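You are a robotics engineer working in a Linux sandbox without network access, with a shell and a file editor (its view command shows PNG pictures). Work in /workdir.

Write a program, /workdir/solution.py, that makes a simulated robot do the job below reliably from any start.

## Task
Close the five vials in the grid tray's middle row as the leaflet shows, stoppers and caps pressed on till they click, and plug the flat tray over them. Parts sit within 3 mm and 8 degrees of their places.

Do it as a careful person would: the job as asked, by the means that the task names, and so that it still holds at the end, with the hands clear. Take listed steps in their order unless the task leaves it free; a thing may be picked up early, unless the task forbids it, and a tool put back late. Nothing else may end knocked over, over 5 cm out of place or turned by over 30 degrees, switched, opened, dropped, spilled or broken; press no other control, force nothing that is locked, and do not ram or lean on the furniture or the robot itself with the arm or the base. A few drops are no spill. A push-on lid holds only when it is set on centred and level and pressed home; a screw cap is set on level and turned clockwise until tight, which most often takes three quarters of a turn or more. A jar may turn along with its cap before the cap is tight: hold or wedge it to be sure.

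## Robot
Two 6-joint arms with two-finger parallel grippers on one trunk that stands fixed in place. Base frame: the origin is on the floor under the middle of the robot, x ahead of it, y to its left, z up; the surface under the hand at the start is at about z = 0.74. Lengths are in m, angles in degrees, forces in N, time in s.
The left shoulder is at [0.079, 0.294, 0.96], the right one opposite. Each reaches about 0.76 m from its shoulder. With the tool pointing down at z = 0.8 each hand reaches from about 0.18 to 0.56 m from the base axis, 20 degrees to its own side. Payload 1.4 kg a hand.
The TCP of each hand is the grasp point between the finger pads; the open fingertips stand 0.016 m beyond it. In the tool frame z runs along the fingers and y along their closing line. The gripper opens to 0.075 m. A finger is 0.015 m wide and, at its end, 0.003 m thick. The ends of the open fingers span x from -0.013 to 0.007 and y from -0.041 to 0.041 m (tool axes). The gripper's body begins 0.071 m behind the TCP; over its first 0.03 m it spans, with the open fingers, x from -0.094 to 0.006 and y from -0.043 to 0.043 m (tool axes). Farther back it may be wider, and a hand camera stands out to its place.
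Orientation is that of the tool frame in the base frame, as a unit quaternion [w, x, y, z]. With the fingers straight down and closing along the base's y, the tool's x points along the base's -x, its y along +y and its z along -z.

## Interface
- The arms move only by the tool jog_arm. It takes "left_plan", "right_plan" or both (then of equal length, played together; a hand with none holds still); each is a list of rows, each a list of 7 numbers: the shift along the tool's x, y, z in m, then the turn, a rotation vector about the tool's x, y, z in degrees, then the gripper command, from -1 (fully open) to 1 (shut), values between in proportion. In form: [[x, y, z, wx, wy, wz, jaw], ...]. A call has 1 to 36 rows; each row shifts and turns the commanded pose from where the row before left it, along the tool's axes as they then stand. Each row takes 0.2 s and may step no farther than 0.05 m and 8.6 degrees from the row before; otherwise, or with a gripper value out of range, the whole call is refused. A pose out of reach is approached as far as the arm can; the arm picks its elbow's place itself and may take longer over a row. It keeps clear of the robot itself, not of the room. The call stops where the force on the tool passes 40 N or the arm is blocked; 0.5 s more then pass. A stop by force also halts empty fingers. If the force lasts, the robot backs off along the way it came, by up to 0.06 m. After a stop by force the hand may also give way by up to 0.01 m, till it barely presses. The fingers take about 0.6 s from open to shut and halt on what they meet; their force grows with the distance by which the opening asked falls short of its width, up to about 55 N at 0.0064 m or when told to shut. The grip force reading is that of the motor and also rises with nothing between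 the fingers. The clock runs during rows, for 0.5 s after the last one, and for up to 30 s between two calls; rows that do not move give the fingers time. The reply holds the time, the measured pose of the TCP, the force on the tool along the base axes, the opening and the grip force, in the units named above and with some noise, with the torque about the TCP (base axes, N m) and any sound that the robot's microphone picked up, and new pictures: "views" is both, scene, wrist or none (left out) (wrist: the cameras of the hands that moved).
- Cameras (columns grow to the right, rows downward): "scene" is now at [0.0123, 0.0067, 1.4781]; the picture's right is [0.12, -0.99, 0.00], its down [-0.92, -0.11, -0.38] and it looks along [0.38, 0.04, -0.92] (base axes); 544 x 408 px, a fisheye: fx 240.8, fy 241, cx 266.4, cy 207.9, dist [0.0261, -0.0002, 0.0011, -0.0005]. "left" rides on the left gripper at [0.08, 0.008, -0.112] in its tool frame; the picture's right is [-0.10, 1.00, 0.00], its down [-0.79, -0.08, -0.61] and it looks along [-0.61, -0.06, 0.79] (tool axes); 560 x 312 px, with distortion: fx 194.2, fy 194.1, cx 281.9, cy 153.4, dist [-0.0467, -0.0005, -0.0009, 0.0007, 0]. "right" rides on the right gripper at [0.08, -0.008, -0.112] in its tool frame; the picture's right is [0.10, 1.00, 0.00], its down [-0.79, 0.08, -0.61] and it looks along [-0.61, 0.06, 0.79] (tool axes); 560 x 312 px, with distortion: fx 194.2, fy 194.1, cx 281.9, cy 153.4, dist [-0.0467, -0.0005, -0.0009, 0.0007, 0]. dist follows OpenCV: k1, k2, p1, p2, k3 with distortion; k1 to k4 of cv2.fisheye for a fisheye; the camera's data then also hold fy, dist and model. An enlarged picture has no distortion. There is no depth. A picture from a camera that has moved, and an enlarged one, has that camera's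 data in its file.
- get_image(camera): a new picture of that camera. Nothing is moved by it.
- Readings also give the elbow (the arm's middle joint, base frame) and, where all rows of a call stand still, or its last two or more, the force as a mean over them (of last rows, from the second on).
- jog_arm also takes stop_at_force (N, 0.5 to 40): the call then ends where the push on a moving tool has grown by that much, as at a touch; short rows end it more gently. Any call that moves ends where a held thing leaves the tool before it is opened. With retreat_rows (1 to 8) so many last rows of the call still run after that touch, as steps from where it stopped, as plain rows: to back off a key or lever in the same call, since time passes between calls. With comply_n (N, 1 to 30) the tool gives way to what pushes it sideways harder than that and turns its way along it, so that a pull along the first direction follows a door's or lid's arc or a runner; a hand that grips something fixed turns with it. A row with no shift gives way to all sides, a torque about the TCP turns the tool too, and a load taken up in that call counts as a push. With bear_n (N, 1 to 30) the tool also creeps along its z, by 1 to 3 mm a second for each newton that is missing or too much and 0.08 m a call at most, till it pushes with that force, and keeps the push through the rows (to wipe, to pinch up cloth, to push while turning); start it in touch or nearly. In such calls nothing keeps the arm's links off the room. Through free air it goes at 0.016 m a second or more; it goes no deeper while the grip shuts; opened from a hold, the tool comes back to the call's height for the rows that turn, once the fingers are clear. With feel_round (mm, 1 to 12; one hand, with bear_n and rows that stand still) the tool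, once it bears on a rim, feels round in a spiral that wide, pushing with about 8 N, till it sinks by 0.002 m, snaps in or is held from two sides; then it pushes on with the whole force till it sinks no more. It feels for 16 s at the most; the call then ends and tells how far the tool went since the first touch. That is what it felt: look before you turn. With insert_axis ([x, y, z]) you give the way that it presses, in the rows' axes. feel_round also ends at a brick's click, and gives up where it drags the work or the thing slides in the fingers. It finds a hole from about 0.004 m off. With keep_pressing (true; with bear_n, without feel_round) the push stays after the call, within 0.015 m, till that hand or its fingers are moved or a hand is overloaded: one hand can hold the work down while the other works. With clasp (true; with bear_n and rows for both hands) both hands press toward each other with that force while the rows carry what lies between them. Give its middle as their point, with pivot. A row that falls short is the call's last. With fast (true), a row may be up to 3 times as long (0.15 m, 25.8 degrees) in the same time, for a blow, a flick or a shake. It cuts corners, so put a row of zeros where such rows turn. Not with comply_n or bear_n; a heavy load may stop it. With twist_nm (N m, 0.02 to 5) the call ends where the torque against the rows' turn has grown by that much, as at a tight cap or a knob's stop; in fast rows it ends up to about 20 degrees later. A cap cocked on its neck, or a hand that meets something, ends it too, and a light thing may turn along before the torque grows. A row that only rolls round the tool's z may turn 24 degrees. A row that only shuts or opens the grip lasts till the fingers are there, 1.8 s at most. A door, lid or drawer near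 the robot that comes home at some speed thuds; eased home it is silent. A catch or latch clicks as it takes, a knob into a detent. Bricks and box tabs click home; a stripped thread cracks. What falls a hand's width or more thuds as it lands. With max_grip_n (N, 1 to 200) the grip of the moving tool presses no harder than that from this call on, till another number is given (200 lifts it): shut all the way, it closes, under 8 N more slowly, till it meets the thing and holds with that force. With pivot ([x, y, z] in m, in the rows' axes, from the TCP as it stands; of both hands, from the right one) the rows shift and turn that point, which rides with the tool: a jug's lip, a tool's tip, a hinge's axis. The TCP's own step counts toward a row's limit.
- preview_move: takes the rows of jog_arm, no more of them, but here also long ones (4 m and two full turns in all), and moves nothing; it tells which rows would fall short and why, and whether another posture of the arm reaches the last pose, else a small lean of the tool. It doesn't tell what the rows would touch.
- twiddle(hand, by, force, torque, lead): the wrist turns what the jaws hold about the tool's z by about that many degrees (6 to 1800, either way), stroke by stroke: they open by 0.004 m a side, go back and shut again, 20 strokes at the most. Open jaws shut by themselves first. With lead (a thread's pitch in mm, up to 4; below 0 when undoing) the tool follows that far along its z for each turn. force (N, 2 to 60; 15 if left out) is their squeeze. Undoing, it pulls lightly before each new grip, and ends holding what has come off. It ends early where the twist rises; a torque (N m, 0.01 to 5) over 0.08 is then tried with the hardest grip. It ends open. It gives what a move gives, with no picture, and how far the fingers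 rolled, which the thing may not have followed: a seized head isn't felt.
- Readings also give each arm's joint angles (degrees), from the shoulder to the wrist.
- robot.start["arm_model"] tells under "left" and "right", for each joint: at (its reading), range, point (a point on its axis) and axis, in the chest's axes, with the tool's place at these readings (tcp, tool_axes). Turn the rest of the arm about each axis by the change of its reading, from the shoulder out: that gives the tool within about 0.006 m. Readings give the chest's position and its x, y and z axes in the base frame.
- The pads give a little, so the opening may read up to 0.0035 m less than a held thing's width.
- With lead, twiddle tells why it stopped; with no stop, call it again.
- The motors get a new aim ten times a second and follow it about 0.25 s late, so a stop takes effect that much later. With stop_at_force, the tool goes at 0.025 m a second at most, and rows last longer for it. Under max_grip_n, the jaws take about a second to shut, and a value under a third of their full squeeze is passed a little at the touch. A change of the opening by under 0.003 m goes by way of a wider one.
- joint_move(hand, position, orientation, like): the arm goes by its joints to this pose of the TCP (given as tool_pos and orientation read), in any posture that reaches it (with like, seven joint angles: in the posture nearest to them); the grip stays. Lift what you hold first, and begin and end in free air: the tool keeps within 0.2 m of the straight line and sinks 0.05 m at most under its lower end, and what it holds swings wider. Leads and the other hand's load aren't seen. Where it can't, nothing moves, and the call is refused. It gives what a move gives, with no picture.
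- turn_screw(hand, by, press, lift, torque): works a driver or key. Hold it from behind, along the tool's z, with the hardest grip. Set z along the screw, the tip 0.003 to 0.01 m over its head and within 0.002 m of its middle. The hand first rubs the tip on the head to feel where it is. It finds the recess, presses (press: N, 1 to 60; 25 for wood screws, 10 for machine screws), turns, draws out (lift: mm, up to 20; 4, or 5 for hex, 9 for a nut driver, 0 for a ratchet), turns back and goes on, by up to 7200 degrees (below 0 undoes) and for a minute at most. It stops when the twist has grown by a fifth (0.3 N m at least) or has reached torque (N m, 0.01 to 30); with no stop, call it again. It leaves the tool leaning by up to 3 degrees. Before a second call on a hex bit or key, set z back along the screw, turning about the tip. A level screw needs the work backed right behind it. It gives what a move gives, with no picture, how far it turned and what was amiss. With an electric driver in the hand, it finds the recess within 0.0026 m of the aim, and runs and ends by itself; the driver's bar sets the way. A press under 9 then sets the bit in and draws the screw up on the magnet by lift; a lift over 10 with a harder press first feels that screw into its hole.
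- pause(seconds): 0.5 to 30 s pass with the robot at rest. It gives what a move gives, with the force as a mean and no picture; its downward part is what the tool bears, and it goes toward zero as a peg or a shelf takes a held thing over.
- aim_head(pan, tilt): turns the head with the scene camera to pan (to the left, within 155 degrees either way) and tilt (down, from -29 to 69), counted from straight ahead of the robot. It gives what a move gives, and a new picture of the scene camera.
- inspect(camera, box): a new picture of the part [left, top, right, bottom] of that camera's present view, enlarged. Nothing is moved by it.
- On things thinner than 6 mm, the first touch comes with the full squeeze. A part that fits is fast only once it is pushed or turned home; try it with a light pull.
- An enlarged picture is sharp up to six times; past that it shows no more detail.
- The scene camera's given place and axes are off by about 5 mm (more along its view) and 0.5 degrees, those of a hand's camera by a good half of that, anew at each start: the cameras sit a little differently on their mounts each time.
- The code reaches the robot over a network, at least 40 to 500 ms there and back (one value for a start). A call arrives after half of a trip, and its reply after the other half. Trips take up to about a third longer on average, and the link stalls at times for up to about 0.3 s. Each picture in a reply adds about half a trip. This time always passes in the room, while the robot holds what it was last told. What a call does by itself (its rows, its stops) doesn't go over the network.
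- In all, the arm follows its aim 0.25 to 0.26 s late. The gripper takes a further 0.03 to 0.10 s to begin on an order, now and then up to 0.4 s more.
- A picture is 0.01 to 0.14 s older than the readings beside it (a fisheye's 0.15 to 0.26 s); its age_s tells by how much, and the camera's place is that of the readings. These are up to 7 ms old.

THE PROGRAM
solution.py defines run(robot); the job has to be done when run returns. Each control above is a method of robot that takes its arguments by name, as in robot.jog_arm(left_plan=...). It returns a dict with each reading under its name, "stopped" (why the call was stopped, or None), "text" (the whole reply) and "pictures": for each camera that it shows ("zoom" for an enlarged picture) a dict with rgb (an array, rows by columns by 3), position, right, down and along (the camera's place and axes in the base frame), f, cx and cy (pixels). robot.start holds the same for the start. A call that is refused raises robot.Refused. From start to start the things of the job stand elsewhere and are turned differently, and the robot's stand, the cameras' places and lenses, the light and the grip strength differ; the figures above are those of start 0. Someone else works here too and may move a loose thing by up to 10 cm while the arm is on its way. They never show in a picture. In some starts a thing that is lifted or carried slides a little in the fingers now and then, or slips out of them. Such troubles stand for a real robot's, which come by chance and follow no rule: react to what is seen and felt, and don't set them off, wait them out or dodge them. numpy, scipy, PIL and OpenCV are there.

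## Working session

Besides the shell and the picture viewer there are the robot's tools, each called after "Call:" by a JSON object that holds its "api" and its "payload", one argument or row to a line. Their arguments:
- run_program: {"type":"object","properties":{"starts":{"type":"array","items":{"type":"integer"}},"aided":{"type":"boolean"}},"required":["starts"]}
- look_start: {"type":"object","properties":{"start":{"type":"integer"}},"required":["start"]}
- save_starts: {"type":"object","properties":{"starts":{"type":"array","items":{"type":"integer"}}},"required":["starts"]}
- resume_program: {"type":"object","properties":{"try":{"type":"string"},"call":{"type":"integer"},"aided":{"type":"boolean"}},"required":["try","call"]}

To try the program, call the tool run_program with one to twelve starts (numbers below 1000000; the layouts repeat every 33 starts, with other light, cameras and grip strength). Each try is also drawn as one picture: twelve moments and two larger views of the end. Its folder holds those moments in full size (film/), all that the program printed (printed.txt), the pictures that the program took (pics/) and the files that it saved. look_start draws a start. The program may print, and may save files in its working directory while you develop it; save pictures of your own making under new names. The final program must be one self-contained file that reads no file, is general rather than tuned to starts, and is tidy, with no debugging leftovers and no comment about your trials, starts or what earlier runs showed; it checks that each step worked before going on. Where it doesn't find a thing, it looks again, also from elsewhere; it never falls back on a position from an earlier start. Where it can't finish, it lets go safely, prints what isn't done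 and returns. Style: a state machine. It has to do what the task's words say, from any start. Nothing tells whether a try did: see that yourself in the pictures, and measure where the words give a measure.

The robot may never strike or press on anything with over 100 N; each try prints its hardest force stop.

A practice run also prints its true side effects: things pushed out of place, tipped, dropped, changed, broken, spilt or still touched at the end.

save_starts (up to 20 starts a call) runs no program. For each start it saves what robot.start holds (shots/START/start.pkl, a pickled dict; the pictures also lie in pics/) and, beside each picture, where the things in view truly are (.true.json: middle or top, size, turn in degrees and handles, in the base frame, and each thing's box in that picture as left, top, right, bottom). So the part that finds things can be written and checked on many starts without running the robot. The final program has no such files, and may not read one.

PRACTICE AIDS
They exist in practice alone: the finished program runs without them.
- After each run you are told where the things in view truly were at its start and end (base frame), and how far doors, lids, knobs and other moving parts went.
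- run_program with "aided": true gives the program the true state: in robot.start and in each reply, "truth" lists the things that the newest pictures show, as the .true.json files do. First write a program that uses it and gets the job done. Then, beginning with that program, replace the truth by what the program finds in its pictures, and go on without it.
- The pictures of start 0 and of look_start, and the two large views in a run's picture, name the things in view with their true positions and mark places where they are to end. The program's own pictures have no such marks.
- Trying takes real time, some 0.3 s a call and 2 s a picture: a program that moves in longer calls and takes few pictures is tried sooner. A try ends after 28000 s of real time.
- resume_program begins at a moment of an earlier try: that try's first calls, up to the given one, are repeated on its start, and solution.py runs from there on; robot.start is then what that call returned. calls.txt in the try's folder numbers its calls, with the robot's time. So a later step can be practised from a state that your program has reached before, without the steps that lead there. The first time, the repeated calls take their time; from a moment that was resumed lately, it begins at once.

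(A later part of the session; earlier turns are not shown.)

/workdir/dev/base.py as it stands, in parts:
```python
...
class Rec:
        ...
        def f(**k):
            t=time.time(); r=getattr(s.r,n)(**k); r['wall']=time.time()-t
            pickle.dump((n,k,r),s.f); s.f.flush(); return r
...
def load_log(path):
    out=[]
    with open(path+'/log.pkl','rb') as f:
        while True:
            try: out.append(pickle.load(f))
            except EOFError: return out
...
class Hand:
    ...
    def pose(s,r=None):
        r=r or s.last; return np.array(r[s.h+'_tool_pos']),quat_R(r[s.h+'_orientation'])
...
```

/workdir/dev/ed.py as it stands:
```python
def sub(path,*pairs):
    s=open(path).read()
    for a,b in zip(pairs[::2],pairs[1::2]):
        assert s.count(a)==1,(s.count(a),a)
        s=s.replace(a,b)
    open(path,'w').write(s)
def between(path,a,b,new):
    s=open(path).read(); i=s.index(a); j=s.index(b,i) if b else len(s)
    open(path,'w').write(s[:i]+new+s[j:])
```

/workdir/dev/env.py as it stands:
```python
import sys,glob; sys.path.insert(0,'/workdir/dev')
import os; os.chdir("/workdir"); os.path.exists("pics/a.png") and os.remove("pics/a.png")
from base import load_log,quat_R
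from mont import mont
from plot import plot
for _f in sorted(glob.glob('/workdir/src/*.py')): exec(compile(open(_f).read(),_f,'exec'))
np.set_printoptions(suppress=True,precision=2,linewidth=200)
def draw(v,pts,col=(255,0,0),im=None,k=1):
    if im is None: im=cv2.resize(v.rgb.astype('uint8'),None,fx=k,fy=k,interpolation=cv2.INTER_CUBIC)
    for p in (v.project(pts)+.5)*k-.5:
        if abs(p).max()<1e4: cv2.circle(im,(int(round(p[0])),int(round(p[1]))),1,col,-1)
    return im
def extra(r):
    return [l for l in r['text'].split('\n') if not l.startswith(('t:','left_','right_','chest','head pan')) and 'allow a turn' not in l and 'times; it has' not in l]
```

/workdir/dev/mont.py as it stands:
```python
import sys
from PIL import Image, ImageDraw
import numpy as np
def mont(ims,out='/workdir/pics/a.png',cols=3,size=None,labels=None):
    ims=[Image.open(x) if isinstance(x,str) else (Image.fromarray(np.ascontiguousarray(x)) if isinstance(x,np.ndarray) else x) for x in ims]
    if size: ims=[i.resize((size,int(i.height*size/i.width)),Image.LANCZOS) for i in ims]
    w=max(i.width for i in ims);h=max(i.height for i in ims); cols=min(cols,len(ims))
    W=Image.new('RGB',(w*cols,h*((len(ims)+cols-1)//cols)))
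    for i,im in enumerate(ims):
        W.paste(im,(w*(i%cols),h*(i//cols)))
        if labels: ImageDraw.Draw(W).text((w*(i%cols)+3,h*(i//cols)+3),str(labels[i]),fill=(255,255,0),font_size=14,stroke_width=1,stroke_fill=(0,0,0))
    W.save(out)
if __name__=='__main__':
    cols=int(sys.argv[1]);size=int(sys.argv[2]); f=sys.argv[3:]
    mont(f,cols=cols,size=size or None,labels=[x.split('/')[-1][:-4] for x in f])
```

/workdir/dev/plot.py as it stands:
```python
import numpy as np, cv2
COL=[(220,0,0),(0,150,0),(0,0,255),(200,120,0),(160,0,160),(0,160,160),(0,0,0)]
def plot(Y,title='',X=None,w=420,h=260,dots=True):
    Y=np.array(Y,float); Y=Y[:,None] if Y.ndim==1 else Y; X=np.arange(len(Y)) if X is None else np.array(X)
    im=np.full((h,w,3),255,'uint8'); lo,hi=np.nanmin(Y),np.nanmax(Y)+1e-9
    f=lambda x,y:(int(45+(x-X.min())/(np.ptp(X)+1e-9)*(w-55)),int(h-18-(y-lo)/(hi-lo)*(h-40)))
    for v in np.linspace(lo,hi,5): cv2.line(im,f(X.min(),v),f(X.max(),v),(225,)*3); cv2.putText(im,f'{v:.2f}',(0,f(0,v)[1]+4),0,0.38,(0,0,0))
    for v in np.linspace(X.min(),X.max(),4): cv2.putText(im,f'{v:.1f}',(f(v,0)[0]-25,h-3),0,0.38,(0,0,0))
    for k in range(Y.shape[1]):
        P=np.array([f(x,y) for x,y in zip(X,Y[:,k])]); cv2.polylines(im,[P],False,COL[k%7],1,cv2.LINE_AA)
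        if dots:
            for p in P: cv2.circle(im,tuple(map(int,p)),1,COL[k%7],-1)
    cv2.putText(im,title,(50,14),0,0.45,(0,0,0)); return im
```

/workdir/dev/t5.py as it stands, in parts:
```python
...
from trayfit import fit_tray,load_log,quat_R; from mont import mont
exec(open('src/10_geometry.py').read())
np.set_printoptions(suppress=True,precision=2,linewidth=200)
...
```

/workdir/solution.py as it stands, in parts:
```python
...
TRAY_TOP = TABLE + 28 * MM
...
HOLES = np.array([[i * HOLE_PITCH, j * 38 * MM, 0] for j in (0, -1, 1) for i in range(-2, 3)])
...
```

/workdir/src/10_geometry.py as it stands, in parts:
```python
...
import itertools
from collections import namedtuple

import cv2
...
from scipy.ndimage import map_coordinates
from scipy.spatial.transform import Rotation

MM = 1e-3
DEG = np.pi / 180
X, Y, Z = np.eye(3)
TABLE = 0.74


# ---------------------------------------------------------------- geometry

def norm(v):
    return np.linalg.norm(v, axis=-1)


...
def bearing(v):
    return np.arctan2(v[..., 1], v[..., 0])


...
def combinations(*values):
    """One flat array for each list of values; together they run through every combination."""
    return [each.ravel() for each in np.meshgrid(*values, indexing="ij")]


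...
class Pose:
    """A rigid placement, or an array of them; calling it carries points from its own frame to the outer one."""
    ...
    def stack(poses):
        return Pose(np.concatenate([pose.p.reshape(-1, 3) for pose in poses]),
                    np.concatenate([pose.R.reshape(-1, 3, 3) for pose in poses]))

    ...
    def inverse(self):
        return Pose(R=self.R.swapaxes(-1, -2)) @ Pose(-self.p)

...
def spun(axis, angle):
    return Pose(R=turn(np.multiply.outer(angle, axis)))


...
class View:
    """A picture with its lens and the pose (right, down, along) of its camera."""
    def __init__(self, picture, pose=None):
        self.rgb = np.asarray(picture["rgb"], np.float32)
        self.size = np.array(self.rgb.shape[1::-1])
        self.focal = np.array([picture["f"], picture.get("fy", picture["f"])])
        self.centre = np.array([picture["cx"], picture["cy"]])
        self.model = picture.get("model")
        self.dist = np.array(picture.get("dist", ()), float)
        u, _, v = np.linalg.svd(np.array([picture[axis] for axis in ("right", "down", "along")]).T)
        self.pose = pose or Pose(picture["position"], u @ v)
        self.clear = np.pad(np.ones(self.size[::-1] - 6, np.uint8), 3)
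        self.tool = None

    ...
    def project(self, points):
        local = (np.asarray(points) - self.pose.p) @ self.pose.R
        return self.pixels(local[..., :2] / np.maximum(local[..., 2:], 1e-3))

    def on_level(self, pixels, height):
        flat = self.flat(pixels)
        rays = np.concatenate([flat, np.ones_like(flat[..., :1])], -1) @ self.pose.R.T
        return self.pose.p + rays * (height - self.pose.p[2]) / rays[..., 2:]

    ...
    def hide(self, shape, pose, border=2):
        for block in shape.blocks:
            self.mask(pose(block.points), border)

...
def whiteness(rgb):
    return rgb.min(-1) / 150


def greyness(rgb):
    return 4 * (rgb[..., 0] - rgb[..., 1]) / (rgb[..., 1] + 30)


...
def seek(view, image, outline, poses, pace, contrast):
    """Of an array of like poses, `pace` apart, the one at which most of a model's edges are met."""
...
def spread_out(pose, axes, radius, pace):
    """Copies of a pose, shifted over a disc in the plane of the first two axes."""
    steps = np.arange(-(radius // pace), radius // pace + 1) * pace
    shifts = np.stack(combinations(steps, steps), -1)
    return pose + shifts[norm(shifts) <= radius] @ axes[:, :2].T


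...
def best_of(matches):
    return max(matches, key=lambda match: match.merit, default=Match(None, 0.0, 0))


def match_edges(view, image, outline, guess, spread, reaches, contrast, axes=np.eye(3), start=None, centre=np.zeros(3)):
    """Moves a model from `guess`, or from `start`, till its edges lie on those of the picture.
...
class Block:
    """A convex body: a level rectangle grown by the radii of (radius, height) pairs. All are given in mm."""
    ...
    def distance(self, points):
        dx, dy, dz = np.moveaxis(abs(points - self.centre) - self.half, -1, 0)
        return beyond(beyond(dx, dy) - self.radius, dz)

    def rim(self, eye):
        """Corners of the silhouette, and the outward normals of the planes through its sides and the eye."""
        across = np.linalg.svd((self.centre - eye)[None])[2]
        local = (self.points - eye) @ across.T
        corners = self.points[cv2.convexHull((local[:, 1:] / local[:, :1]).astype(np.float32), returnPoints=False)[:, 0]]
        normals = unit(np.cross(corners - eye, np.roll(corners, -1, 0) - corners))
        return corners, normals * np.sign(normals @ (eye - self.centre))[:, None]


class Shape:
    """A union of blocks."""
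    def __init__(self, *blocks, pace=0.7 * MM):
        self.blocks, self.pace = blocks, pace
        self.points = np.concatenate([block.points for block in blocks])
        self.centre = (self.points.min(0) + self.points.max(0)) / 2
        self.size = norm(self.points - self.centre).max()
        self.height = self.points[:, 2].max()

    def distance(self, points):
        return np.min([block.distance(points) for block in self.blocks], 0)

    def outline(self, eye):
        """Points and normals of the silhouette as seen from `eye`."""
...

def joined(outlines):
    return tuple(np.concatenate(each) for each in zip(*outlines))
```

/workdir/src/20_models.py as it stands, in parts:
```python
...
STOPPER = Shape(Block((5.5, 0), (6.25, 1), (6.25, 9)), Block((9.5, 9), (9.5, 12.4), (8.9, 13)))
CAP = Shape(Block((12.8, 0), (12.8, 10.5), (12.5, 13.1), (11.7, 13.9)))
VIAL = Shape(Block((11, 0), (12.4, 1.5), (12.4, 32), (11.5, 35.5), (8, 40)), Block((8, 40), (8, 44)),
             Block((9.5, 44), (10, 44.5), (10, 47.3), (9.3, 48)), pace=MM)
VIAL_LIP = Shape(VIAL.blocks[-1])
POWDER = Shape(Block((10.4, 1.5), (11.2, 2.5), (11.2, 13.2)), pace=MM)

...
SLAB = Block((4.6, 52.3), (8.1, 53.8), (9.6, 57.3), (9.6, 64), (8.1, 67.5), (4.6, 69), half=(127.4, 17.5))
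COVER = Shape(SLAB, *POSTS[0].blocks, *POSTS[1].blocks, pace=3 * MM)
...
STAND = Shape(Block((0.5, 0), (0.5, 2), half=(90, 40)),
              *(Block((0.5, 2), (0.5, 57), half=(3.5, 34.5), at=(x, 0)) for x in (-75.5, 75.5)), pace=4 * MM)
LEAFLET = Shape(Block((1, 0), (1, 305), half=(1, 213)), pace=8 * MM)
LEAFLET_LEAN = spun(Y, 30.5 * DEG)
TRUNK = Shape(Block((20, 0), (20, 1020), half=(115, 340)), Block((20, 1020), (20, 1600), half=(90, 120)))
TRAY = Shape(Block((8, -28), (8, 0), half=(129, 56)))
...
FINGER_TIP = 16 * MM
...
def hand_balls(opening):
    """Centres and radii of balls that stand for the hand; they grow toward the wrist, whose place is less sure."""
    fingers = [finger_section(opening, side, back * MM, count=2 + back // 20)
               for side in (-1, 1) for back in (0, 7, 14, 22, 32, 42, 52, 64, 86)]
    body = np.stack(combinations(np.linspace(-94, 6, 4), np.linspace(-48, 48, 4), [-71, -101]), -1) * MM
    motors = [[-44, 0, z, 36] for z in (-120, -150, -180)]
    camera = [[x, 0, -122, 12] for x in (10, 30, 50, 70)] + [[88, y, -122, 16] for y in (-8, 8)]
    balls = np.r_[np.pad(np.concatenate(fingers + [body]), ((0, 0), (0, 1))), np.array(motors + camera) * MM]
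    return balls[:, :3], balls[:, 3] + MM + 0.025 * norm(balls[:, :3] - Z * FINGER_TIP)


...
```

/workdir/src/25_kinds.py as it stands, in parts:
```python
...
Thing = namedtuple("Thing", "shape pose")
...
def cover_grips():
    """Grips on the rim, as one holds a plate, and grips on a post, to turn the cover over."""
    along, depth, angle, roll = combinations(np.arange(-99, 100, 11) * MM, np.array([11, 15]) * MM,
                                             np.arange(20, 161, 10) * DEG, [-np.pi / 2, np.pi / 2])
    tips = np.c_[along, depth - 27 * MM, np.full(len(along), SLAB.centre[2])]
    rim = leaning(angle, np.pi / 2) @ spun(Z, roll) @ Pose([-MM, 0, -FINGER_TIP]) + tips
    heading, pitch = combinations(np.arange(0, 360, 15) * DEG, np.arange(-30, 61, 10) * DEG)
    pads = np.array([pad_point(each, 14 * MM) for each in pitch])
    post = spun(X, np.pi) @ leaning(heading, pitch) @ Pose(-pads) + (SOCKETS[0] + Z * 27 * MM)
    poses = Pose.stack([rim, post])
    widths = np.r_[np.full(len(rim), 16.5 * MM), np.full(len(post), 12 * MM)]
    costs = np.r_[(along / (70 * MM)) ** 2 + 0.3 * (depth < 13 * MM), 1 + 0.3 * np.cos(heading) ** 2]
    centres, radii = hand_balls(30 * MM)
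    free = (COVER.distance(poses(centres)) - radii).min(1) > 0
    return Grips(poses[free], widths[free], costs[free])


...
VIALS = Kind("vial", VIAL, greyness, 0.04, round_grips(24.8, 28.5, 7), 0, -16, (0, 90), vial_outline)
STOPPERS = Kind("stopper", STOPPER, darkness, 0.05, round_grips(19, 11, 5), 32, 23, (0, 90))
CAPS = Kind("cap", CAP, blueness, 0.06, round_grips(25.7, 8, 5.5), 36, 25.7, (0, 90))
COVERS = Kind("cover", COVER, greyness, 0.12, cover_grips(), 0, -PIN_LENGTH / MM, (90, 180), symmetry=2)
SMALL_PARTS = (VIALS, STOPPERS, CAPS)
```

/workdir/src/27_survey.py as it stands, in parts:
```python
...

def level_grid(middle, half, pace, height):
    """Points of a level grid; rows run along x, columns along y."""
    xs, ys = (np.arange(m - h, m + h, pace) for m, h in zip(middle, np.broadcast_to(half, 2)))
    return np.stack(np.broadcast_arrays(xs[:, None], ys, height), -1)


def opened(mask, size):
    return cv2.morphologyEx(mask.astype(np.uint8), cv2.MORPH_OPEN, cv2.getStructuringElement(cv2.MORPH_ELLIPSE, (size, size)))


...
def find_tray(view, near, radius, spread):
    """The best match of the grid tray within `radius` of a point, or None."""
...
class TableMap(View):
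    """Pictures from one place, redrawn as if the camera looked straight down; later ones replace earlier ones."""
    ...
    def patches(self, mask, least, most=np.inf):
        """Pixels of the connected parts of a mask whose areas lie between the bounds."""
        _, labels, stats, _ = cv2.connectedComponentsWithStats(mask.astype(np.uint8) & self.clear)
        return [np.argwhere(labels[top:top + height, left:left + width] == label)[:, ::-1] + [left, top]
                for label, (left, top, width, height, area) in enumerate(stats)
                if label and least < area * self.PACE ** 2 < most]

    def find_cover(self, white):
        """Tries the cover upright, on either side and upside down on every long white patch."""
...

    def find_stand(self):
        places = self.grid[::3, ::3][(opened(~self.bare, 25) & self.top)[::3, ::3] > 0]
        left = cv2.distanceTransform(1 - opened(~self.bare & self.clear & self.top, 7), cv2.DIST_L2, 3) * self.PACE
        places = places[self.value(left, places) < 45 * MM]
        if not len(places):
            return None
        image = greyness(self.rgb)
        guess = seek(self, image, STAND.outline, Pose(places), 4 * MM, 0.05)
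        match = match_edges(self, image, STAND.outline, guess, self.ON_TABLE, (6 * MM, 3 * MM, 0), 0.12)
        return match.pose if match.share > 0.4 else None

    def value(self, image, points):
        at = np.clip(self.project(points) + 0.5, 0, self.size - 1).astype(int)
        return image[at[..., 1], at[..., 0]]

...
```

View /workdir/pics/a.png

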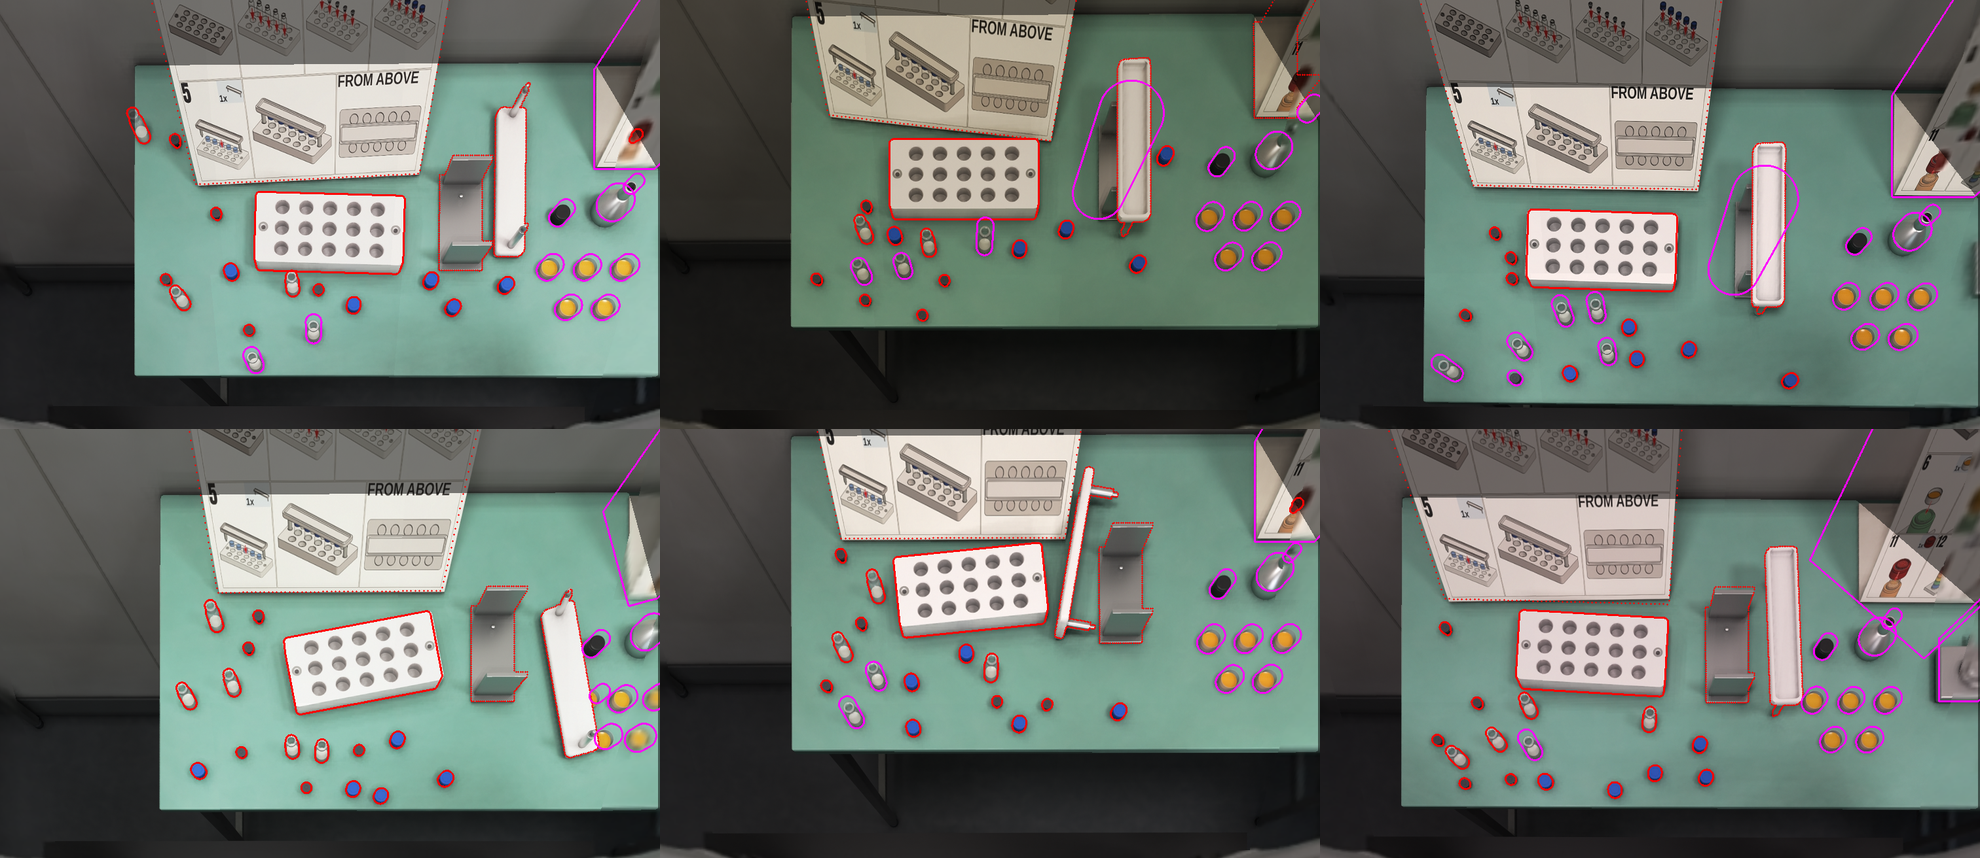

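```bash
cd /workdir && cat > dev/t10.py <<'E'
from env import *
import pickle
ims=[]
for s in (0,1,2,3,4,5,7,8,9,10,14,16):
    L=load_log(f'runs/005_start{s}')
    V=[View(L[2][2]['pictures']['scene'])]+[View(r['pictures']['zoom']) for n,k,r in L[3:9]]
    M=TableMap(V,[0.56,-0.03],[0.41,0.63])
    T=find_tray(M,np.array([.55,0,TRAY_TOP]),0.25,M.ON_TABLE).pose; w=T(HOLES+[.022,.019,0])
    TR={(t['name'],tuple(t['centre'])):t for n,k,r in L for t in r.get('truth',[])}
    tt=[t for t in TR.values() if 'grid' in t['name']][0]; off=(T.p-tt['centre'])*[1,1,0]
    print(s,'white',[round(float(np.median(M.value(i,w))),2) for i in (M.light,M.red,M.blue)],np.median(M.value(M.rgb,w),0))
    for nm,h in (('vial',.010),('stopper',.012),(' cap',.013)):
        P=[np.r_[t['centre'][:2],TABLE+h]+off for t in TR.values() if t['name'].endswith(nm)]
        print('   ',nm,[tuple(round(float(M.value(cv2.blur(i,(5,5)),p)),2) for i in (M.light,M.red,M.blue)) for p in P][:5])
        for p in P[:3 if nm=='vial' else 1]:
            u=M.project(p); ims.append(cv2.resize(cv2.getRectSubPix(M.rgb.clip(0,255).astype('uint8'),(64,64),tuple(u)),(160,160),interpolation=cv2.INTER_CUBIC))
mont(ims,cols=10)
E
python3 dev/t10.py
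```

```text
0 white [0.38, 0.28, 0.07] [237.65 235.38 232.25]
    vial [(0.29, 0.28, 0.05), (0.18, 0.29, 0.04), (0.11, 0.26, 0.03), (0.13, 0.29, 0.04), (0.14, 0.28, 0.04)]
    stopper [(-0.67, 0.26, 0.15), (-0.79, 0.25, 0.16), (-0.74, 0.24, 0.15), (-0.73, 0.25, 0.15), (-0.74, 0.25, 0.14)]
     cap [(-0.45, -0.33, 0.75), (-0.49, -0.33, 0.73), (-0.48, -0.28, 0.75), (-0.47, -0.28, 0.75)]
1 white [0.58, 0.31, 0.08] [226.22 218.44 212.77]
    vial [(0.23, 0.29, 0.03), (0.14, 0.29, 0.03), (0.25, 0.29, 0.03), (0.21, 0.29, 0.03), (0.16, 0.29, 0.04)]
    stopper [(-0.66, 0.25, 0.15), (-0.75, 0.25, 0.16), (-0.71, 0.26, 0.15), (-0.64, 0.25, 0.15), (-0.72, 0.25, 0.16)]
     cap [(-0.44, -0.29, 0.82), (-0.43, -0.3, 0.83), (-0.48, -0.28, 0.82), (-0.46, -0.29, 0.82)]
2 white [0.56, 0.29, 0.11] [205.72 195.43 180.47]
    vial [(0.21, 0.29, 0.03), (0.2, 0.29, 0.02), (0.18, 0.29, 0.03), (0.16, 0.29, 0.04), (0.17, 0.29, 0.03)]
    stopper [(-0.74, 0.26, 0.17), (-0.72, 0.26, 0.15), (-0.71, 0.25, 0.15), (-0.72, 0.24, 0.16), (-0.74, 0.27, 0.16)]
     cap [(-0.45, -0.31, 0.84), (-0.5, -0.31, 0.83), (-0.49, -0.3, 0.84), (-0.49, -0.32, 0.84)]
3 white [0.51, 0.31, 0.1] [217.84 211.03 207.23]
    vial [(0.14, 0.3, 0.04), (0.19, 0.29, 0.06), (0.17, 0.29, 0.05), (0.18, 0.29, 0.05), (0.19, 0.3, 0.05)]
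    stopper [(-0.77, 0.26, 0.17), (-0.69, 0.26, 0.16), (-0.74, 0.27, 0.16), (-0.71, 0.26, 0.16), (-0.75, 0.26, 0.16)]
     cap [(-0.5, -0.28, 0.83), (-0.5, -0.29, 0.82), (-0.52, -0.25, 0.81), (-0.51, -0.26, 0.81)]
4 white [0.52, 0.29, 0.09] [244.39 240.37 236.87]
    vial [(0.16, 0.29, 0.04), (0.1, 0.28, 0.03), (0.16, 0.29, 0.04), (0.17, 0.28, 0.04), (0.11, 0.29, 0.04)]
    stopper [(-0.71, 0.25, 0.16), (-0.7, 0.26, 0.16), (-0.72, 0.26, 0.16), (-0.66, 0.25, 0.16), (-0.75, 0.26, 0.16)]
     cap [(-0.46, -0.26, 0.81), (-0.51, -0.23, 0.8), (-0.49, -0.24, 0.8), (-0.48, -0.24, 0.8)]
5 white [0.56, 0.32, 0.08] [241.25 229.8  226.02]
    vial [(0.08, 0.28, 0.03), (0.07, 0.27, 0.03), (0.15, 0.28, 0.03), (0.19, 0.28, 0.03), (0.24, 0.28, 0.03)]
    stopper [(-0.69, 0.25, 0.15), (-0.71, 0.26, 0.15), (-0.68, 0.25, 0.15), (-0.7, 0.25, 0.16), (-0.72, 0.25, 0.15)]
     cap [(-0.51, -0.24, 0.8), (-0.49, -0.21, 0.77), (-0.48, -0.19, 0.78), (-0.48, -0.22, 0.79)]
7 white [0.47, 0.29, 0.07] [228.05 213.43 212.75]
    vial [(0.15, 0.29, 0.04), (0.15, 0.29, 0.04), (0.1, 0.29, 0.04), (0.13, 0.29, 0.04), (0.15, 0.29, 0.04)]
    stopper [(-0.72, 0.26, 0.15), (-0.73, 0.26, 0.16), (-0.76, 0.26, 0.15), (-0.74, 0.25, 0.15), (-0.75, 0.26, 0.16)]
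     cap [(-0.51, -0.24, 0.78), (-0.5, -0.21, 0.75), (-0.52, -0.24, 0.8), (-0.49, -0.24, 0.75)]
8 white [0.38, 0.18, 0.09] [254.68 242.78 225.18]
    vial [(0.09, 0.27, 0.04), (0.14, 0.23, 0.04), (0.13, 0.26, 0.05), (0.09, 0.25, 0.04), (0.11, 0.23, 0.04)]
    stopper [(-0.74, 0.26, 0.15), (-0.71, 0.25, 0.14), (-0.72, 0.24, 0.13), (-0.75, 0.25, 0.14), (-0.72, 0.25, 0.14)]
     cap [(-0.5, -0.29, 0.72), (-0.47, -0.3, 0.74), (-0.51, -0.3, 0.76), (-0.49, -0.3, 0.74)]
9 white [0.31, 0.29, 0.09] [242.91 243.23 240.67]
    vial [(0.07, 0.27, 0.04), (0.13, 0.29, 0.05), (0.14, 0.27, 0.04), (0.08, 0.27, 0.04), (0.14, 0.28, 0.05)]
    stopper [(-0.71, 0.21, 0.12), (-0.7, 0.25, 0.14), (-0.7, 0.23, 0.13), (-0.72, 0.24, 0.14), (-0.7, 0.25, 0.15)]
     cap [(-0.48, -0.32, 0.66), (-0.48, -0.28, 0.73), (-0.52, -0.26, 0.75), (-0.48, -0.24, 0.72), (-0.49, -0.22, 0.73)]
10 white [0.53, 0.29, 0.09] [223.37 212.7  210.59]
    vial [(0.23, 0.29, 0.05), (0.24, 0.28, 0.05), (0.12, 0.29, 0.05), (0.11, 0.29, 0.05), (0.14, 0.3, 0.04)]
    stopper [(-0.77, 0.27, 0.17), (-0.75, 0.27, 0.16), (-0.7, 0.25, 0.15), (-0.76, 0.26, 0.15), (-0.72, 0.26, 0.16)]
     cap [(-0.48, -0.3, 0.83), (-0.51, -0.29, 0.82), (-0.41, -0.32, 0.83), (-0.45, -0.3, 0.82)]
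14 white [0.45, 0.28, 0.1] [247.11 235.51 226.74]
    vial [(0.11, 0.27, 0.05), (0.16, 0.28, 0.06), (0.12, 0.26, 0.05), (0.09, 0.27, 0.05), (0.12, 0.28, 0.05)]
    stopper [(-0.74, 0.25, 0.14), (-0.73, 0.26, 0.16), (-0.7, 0.26, 0.15), (-0.76, 0.25, 0.14), (-0.73, 0.26, 0.15)]
     cap [(-0.5, -0.28, 0.76), (-0.48, -0.23, 0.71), (-0.53, -0.31, 0.82), (-0.45, -0.31, 0.81)]
16 white [0.55, 0.29, 0.09] [248.54 241.   237.87]
    vial [(0.19, 0.29, 0.05), (0.19, 0.29, 0.05), (0.27, 0.29, 0.05), (0.2, 0.29, 0.05), (0.16, 0.28, 0.06)]
    stopper [(-0.74, 0.26, 0.17), (-0.74, 0.26, 0.15), (-0.74, 0.26, 0.16), (-0.73, 0.26, 0.17), (-0.72, 0.25, 0.17)]
     cap [(-0.46, -0.29, 0.82), (-0.51, -0.28, 0.82), (-0.5, -0.26, 0.79), (-0.52, -0.28, 0.82), (-0.52, -0.26, 0.78)]
```

View /workdir/pics/a.png

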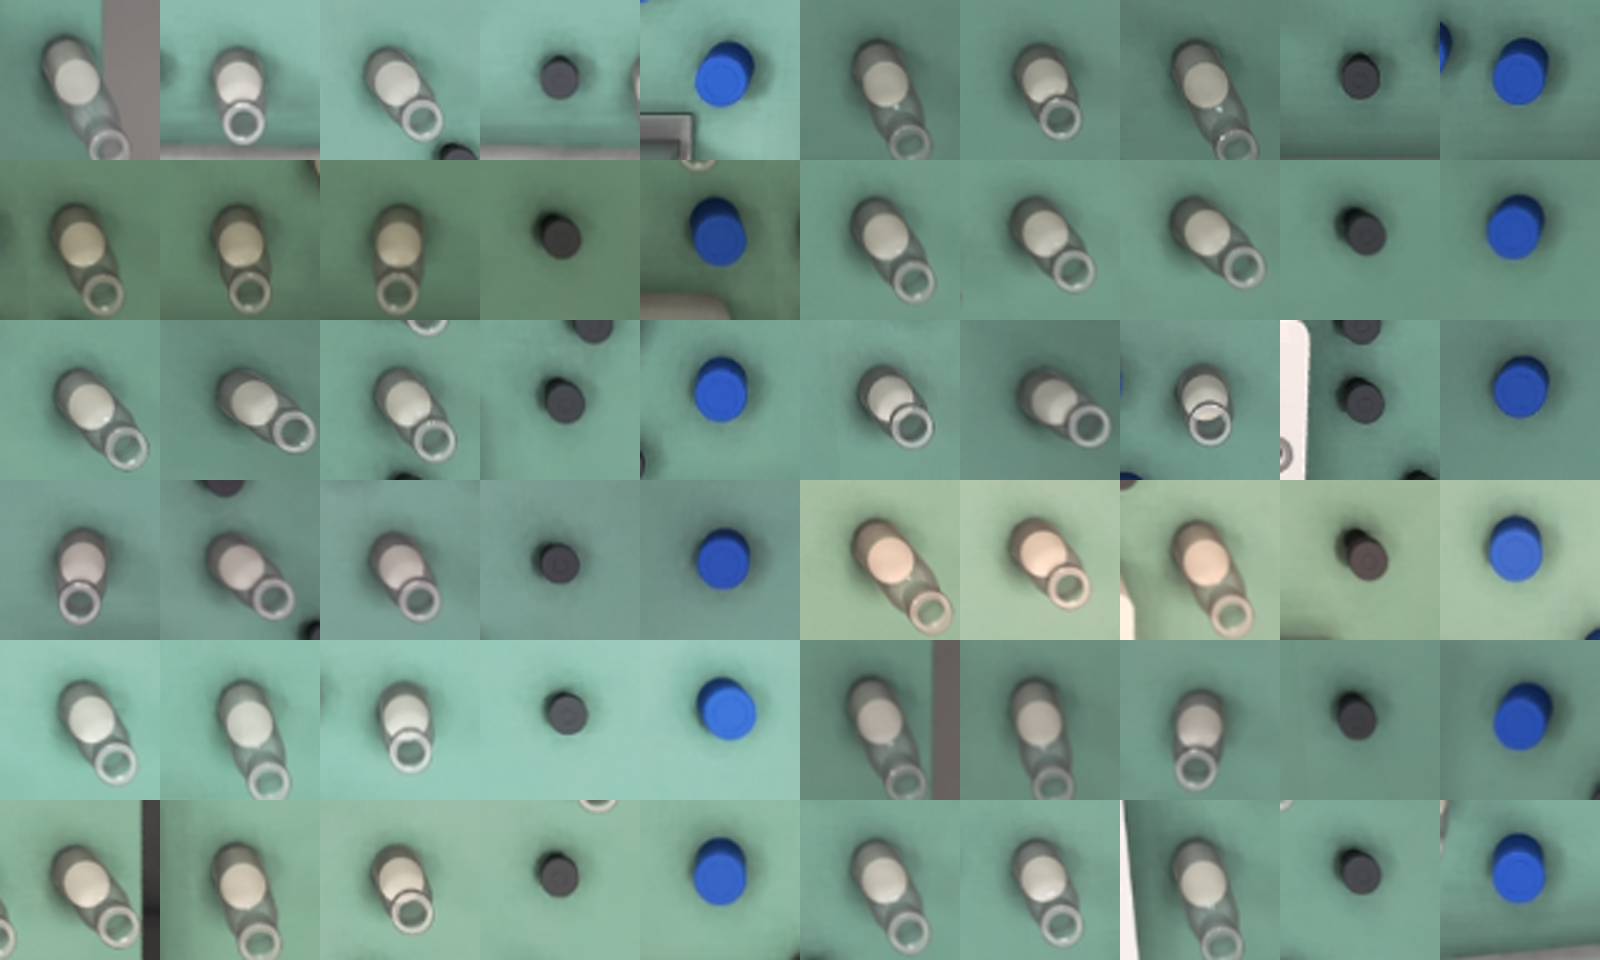

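```bash
cd /workdir && python3 - <<'E'
import sys; sys.path.insert(0,'dev')
from ed import *
sub('src/10_geometry.py',
'''from scipy.spatial.transform''','''from scipy.optimize import linear_sum_assignment
from scipy.spatial.transform''',
'''from collections import namedtuple
''','''from collections import Counter, namedtuple
from enum import Enum
''',
'''    def rim(self, eye):''','''    def balls(self):
        """Rows (x, y, z, radius) of balls that roughly fill the block."""
        half = np.maximum(self.half - Z * 0.6 * self.radius, 0)
        spans = [c + np.linspace(-h, h, 1 + int(np.ceil(h / (9 * MM)))) for c, h in zip(self.centre, half)]
        return np.stack(combinations(*spans, self.radius), -1)

    def rim(self, eye):''',
'''        self.height = self.points[:, 2].max()
''','''        self.height = self.points[:, 2].max()
        self.balls = np.concatenate([block.balls() for block in blocks])
''',
'''def joined(outlines):''','''def placed(pose, balls):
    centres = pose(balls[:, :3])
    return np.concatenate([centres, np.broadcast_to(balls[:, 3:], centres[..., :1].shape)], -1)


def joined(outlines):''')
sub('src/20_models.py',
'''    """Centres and radii of balls that stand for the hand; they grow toward the wrist, whose place is less sure."""''','''    """Balls that stand for the hand; they grow toward the wrist, whose place is less sure."""''',
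'''    return balls[:, :3], balls[:, 3] + MM + 0.025 * norm(balls[:, :3] - Z * FINGER_TIP)
''','''    balls[:, 3] += MM + 0.025 * norm(balls[:, :3] - Z * FINGER_TIP)
    return balls
''')
sub('src/25_kinds.py',
'''    centres, radii = hand_balls(30 * MM)
    free = (COVER.distance(poses(centres)) - radii).min(1) > 0
''','''    balls = hand_balls(30 * MM)
    free = (COVER.distance(poses(balls[:, :3])) - balls[:, 3]).min(1) > 0
''')
between('src/27_survey.py','    def find_stand(self):',None,'''    def find_stand(self, cover):
        """The cover's stand: under the cover, or wherever much is left unexplained."""
        image = greyness(self.rgb)
        rest = cv2.distanceTransform(1 - opened(~self.bare & self.clear & self.top, 7), cv2.DIST_L2, 3) * self.PACE
        places = self.grid[::3, ::3][(opened(~self.bare, 25) & self.top & (rest < 45 * MM))[::3, ::3] > 0]
        guesses = [seek(self, image, STAND.outline, Pose(places), 4 * MM, 0.05)] if len(places) else []
        if cover is not None:
            beneath = spread_out(Pose([*cover(SLAB.centre)[:2], TABLE]), np.eye(3), 30 * MM, 3 * MM)
            guesses.append(seek(self, image, STAND.outline, beneath, 3 * MM, 0.05))
        matches = [match_edges(self, image, STAND.outline, guess, self.ON_TABLE / 3, (6 * MM, 3 * MM, 0), 0.12)
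                   for guess in guesses]
        return best_of(match for match in matches if match.share > 0.4 and match.count > 20).pose

    def value(self, image, points):
        at = np.clip(self.project(points) + 0.5, 0, self.size - 1).astype(int)
        return image[at[..., 1], at[..., 0]]

    def find_parts(self):
        near_top = cv2.dilate(self.top, np.ones((9, 9)))
        grey = (abs(self.red - 0.26) < 0.13) & (abs(self.blue - 0.09) < 0.17)
        marks = ((CAPS, self.blue > 0.45, 350, 1000, 7), (VIALS, grey & (self.light > -0.08), 170, 800, 13),
                 (STOPPERS, grey & (self.light < -0.5), 170, 520, 9))
        things = []
        for kind, mask, least, most, height in marks:
            image = kind.feature(self.rgb)
            for patch in self.patches(opened(mask & self.clear, 7) & near_top, least * MM ** 2, most * MM ** 2):
                guess = Pose(self.on_level(patch.mean(0), TABLE + height * MM) - Z * height * MM)
                match = match_edges(self, image, kind.shape.outline, guess, self.ON_TABLE * [1, 1, 1, 1, 1, 1e-3],
                                    (4 * MM, 0), 2 * kind.contrast)
                DEBUG.append((kind.name, match, len(patch) * 1.25 ** 2))
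                if match.share > 0.4:
                    things.append(Thing(kind.shape, match.pose))
                    self.hide(*things[-1], 3)
        return things

    def find_clutter(self):
        """Upright cylinders round all that is neither table nor a known thing, and tall boxes for the large."""
        things, eye = [], self.pose.p
        for patch in self.patches(opened(~self.bare & self.clear & self.top, 7), 2.5e-4):
            points = self.on_level(patch, TABLE)
            frame = spun(Z, bearing(points.mean(0) - eye)) + [*eye[:2], TABLE]
            local = frame.inverse(points)
            (near, right, _), (far, left, _) = local.min(0), local.max(0)
            radius = (left - right) / 2
            if radius < 55 * MM:
                height = max(1.3 * (far - near - 2 * radius) / far * (eye[2] - TABLE), 10 * MM) + 6 * MM
                block = Block((radius / MM + 2, 0), (radius / MM + 2, height / MM))
                things.append(Thing(Shape(block), frame @ Pose([near + radius, left - radius, 0])))
            else:
                half = np.ptp(points, axis=0) / 2
                block = Block((1, 0), (1, min(2 * half.max() / MM, 280)), half=half[:2] / MM)
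                things.append(Thing(Shape(block), Pose(points.min(0) + half)))
        return things


def find_leaflet(view, tray):
    """The board that stands behind the tray, or None."""
    image = whiteness(view.rgb)
    feet = spread_out(Pose([tray.p[0] + 0.13, tray.p[1], TABLE]), np.eye(3), 0.22, 7 * MM)
    match = best_of(match_edges(view, image, LEAFLET.outline,
                                seek(view, image, LEAFLET.outline, feet @ spun(Z, yaw) @ LEAFLET_LEAN, 7 * MM, 0.05),
                                TableMap.ON_TABLE, (20 * MM, 10 * MM, 0), 0.08) for yaw in np.arange(-15, 16, 5) * DEG)
    return match.pose if match.share > 0.35 else None


class Scene:
    """What stands on the table, as the head camera shows it. `stacks` counts the parts on each of the five seats."""

    def __init__(self, views, stacks):
        self.map = chart = TableMap(views, WORKSPACE_MIDDLE, WORKSPACE_HALF)
        self.things = [Thing(TRUNK, Pose())]
        match = find_tray(chart, WORKSPACE_MIDDLE, 0.25, chart.ON_TABLE)
        if match is None:
            raise Trouble("the grid tray is not to be seen")
        self.tray = match.pose
        white = np.median(chart.value(chart.light + chart.red, self.tray((HOLES[1:5] + HOLES[5:9]) / 2)))
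        self.add(TRAY, self.tray)
        for seat in np.flatnonzero(stacks):
            self.add(CLOSED_VIAL, self.tray @ Pose(HOLES[seat]))
        views[0].hide(TRAY, self.tray, 0)
        self.add(LEAFLET, find_leaflet(views[0], self.tray), 4)
        cover = chart.find_cover(white)
        self.add(COVER, cover)
        self.add(STAND, chart.find_stand(cover))
        self.things += chart.find_parts()
        self.things += chart.find_clutter()

    def add(self, shape, pose, border=2):
        if pose is not None:
            self.things.append(Thing(shape, pose))
            self.map.hide(shape, pose, border)

    def loose(self, kind):
        return [thing.pose for thing in self.things if thing.shape is kind.shape]

    def without(self, shape, point):
        """All things but the one of that shape at that point."""
        return [thing for thing in self.things if thing.shape is not shape or norm((thing.pose.p - point)[:2]) > 10 * MM]


DEBUG = []
''')
sub('src/27_survey.py','''def level_grid(''','''WORKSPACE_MIDDLE = np.array([0.56, -0.03, TABLE])
WORKSPACE_HALF = np.array([0.41, 0.63])


def level_grid(''')
sub('src/20_models.py','''POWDER =''','''CLOSED_VIAL = Shape(Block((13, 0), (13, 40)))
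POWDER =''')
sub('src/10_geometry.py','''TABLE = 0.74

''','''TABLE = 0.74


class Trouble(Exception):
    """A step did not work out as expected."""

''','''pose or Pose(picture["position"], u @ v)''','''Pose(picture["position"], u @ v) if pose is None else pose''')
E
cat > dev/t9.py <<'E'
from env import *
import time
ims=[]
for s in [int(a) for a in sys.argv[1:]] or (0,1,2,3,4,5,7,8,9,10,14,16):
    L=load_log(f'runs/005_start{s}'); t0=time.time(); DEBUG.clear()
    V=[View(L[2][2]['pictures']['scene'])]+[View(r['pictures']['zoom']) for n,k,r in L[3:9]]
    S=Scene(V,np.zeros(5)); M=S.map
    print(s,[len(S.loose(k)) for k in SMALL_PARTS+(COVERS,)],len(S.things),[ (t.pose.p*1e3,round(bearing(t.pose.R[:,0])/DEG,1)) for t in S.things if t.shape is STAND],round(time.time()-t0,1),{k.name:([round(m.share,2) for n,m,a in DEBUG if n==k.name and m.share<.6],[int(f([a for n,m,a in DEBUG if n==k.name and m.share>.4],default=0)) for f in (min,max)]) for k in SMALL_PARTS})
    im=M.rgb.clip(0,255).astype('uint8'); im[M.top==0]//=2
    for x in S.things[1:]: draw(M,x.pose(x.shape.outline(x.pose.inverse(M.pose.p))[0]),(255,0,0) if x.shape in (TRAY,LEAFLET,COVER,STAND,VIAL,CAP,STOPPER) else (255,0,255),im)
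    ims.append(im[::-1,::-1])
mont(ims,cols=4,size=500)
E
python3 dev/t9.py
```

```text
0 [5, 5, 5, 1] 29 [(array([ 542.48, -279.85,  740.  ]), np.float64(-0.1))] 1.6 {'vial': ([0.28, 0.04], [310, 764]), 'stopper': ([0.33], [262, 326]), 'cap': ([], [621, 692])}
1 [5, 5, 5, 1] 30 [(array([ 588.22, -276.16,  740.  ]), np.float64(0.1))] 1.5 {'vial': ([0.03], [339, 520]), 'stopper': ([0.24], [265, 300]), 'cap': ([], [639, 798])}
2 [5, 5, 5, 1] 28 [(array([ 638.65, -278.5 ,  740.  ]), np.float64(-0.0))] 1.5 {'vial': ([0.03], [375, 396]), 'stopper': ([], [270, 287]), 'cap': ([], [695, 798])}
3 [5, 5, 5, 1] 30 [(array([ 606.31, -182.42,  740.  ]), np.float64(-0.1))] 1.5 {'vial': ([0.04], [357, 387]), 'stopper': ([0.21], [287, 317]), 'cap': ([], [640, 701])}
4 [5, 5, 5, 1] 30 [(array([ 541.11, -167.85,  740.  ]), np.float64(-0.3))] 1.6 {'vial': ([0.03], [343, 479]), 'stopper': ([0.22], [275, 326]), 'cap': ([], [600, 651])}
5 [5, 5, 5, 1] 29 [(array([ 491.09, -233.48,  740.  ]), np.float64(-0.6))] 1.6 {'vial': ([0.3, 0.04], [292, 370]), 'stopper': ([0.21], [282, 315]), 'cap': ([], [596, 645])}
7 [5, 5, 5, 1] 30 [(array([ 537.19, -177.36,  740.  ]), np.float64(0.1))] 1.6 {'vial': ([0.04, 0.26, 0.03], [306, 373]), 'stopper': ([0.19], [271, 315]), 'cap': ([], [576, 620])}
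8 [5, 5, 5, 1] 30 [(array([ 595.23, -172.62,  740.  ]), np.float64(0.4))] 1.6 {'vial': ([0.03], [268, 403]), 'stopper': ([0.31], [279, 328]), 'cap': ([], [625, 679])}
9 [5, 5, 5, 1] 28 [(array([ 539.  , -340.83,  740.  ]), np.float64(0.1))] 1.5 {'vial': ([0.05], [285, 434]), 'stopper': ([], [245, 300]), 'cap': ([], [592, 646])}
10 [5, 5, 5, 1] 28 [(array([ 635.72, -330.71,  740.  ]), np.float64(0.3))] 1.4 {'vial': ([0.05], [354, 471]), 'stopper': ([], [273, 293]), 'cap': ([], [678, 743])}
14 [5, 5, 5, 1] 28 [(array([ 594.74, -275.65,  740.  ]), np.float64(-0.1))] 1.4 {'vial': ([0.04], [262, 403]), 'stopper': ([], [275, 304]), 'cap': ([], [596, 781])}
16 [5, 5, 5, 1] 29 [(array([ 651.07, -279.85,  740.  ]), np.float64(0.0))] 1.5 {'vial': ([0.04], [370, 493]), 'stopper': ([], [282, 309]), 'cap': ([], [645, 706])}
```

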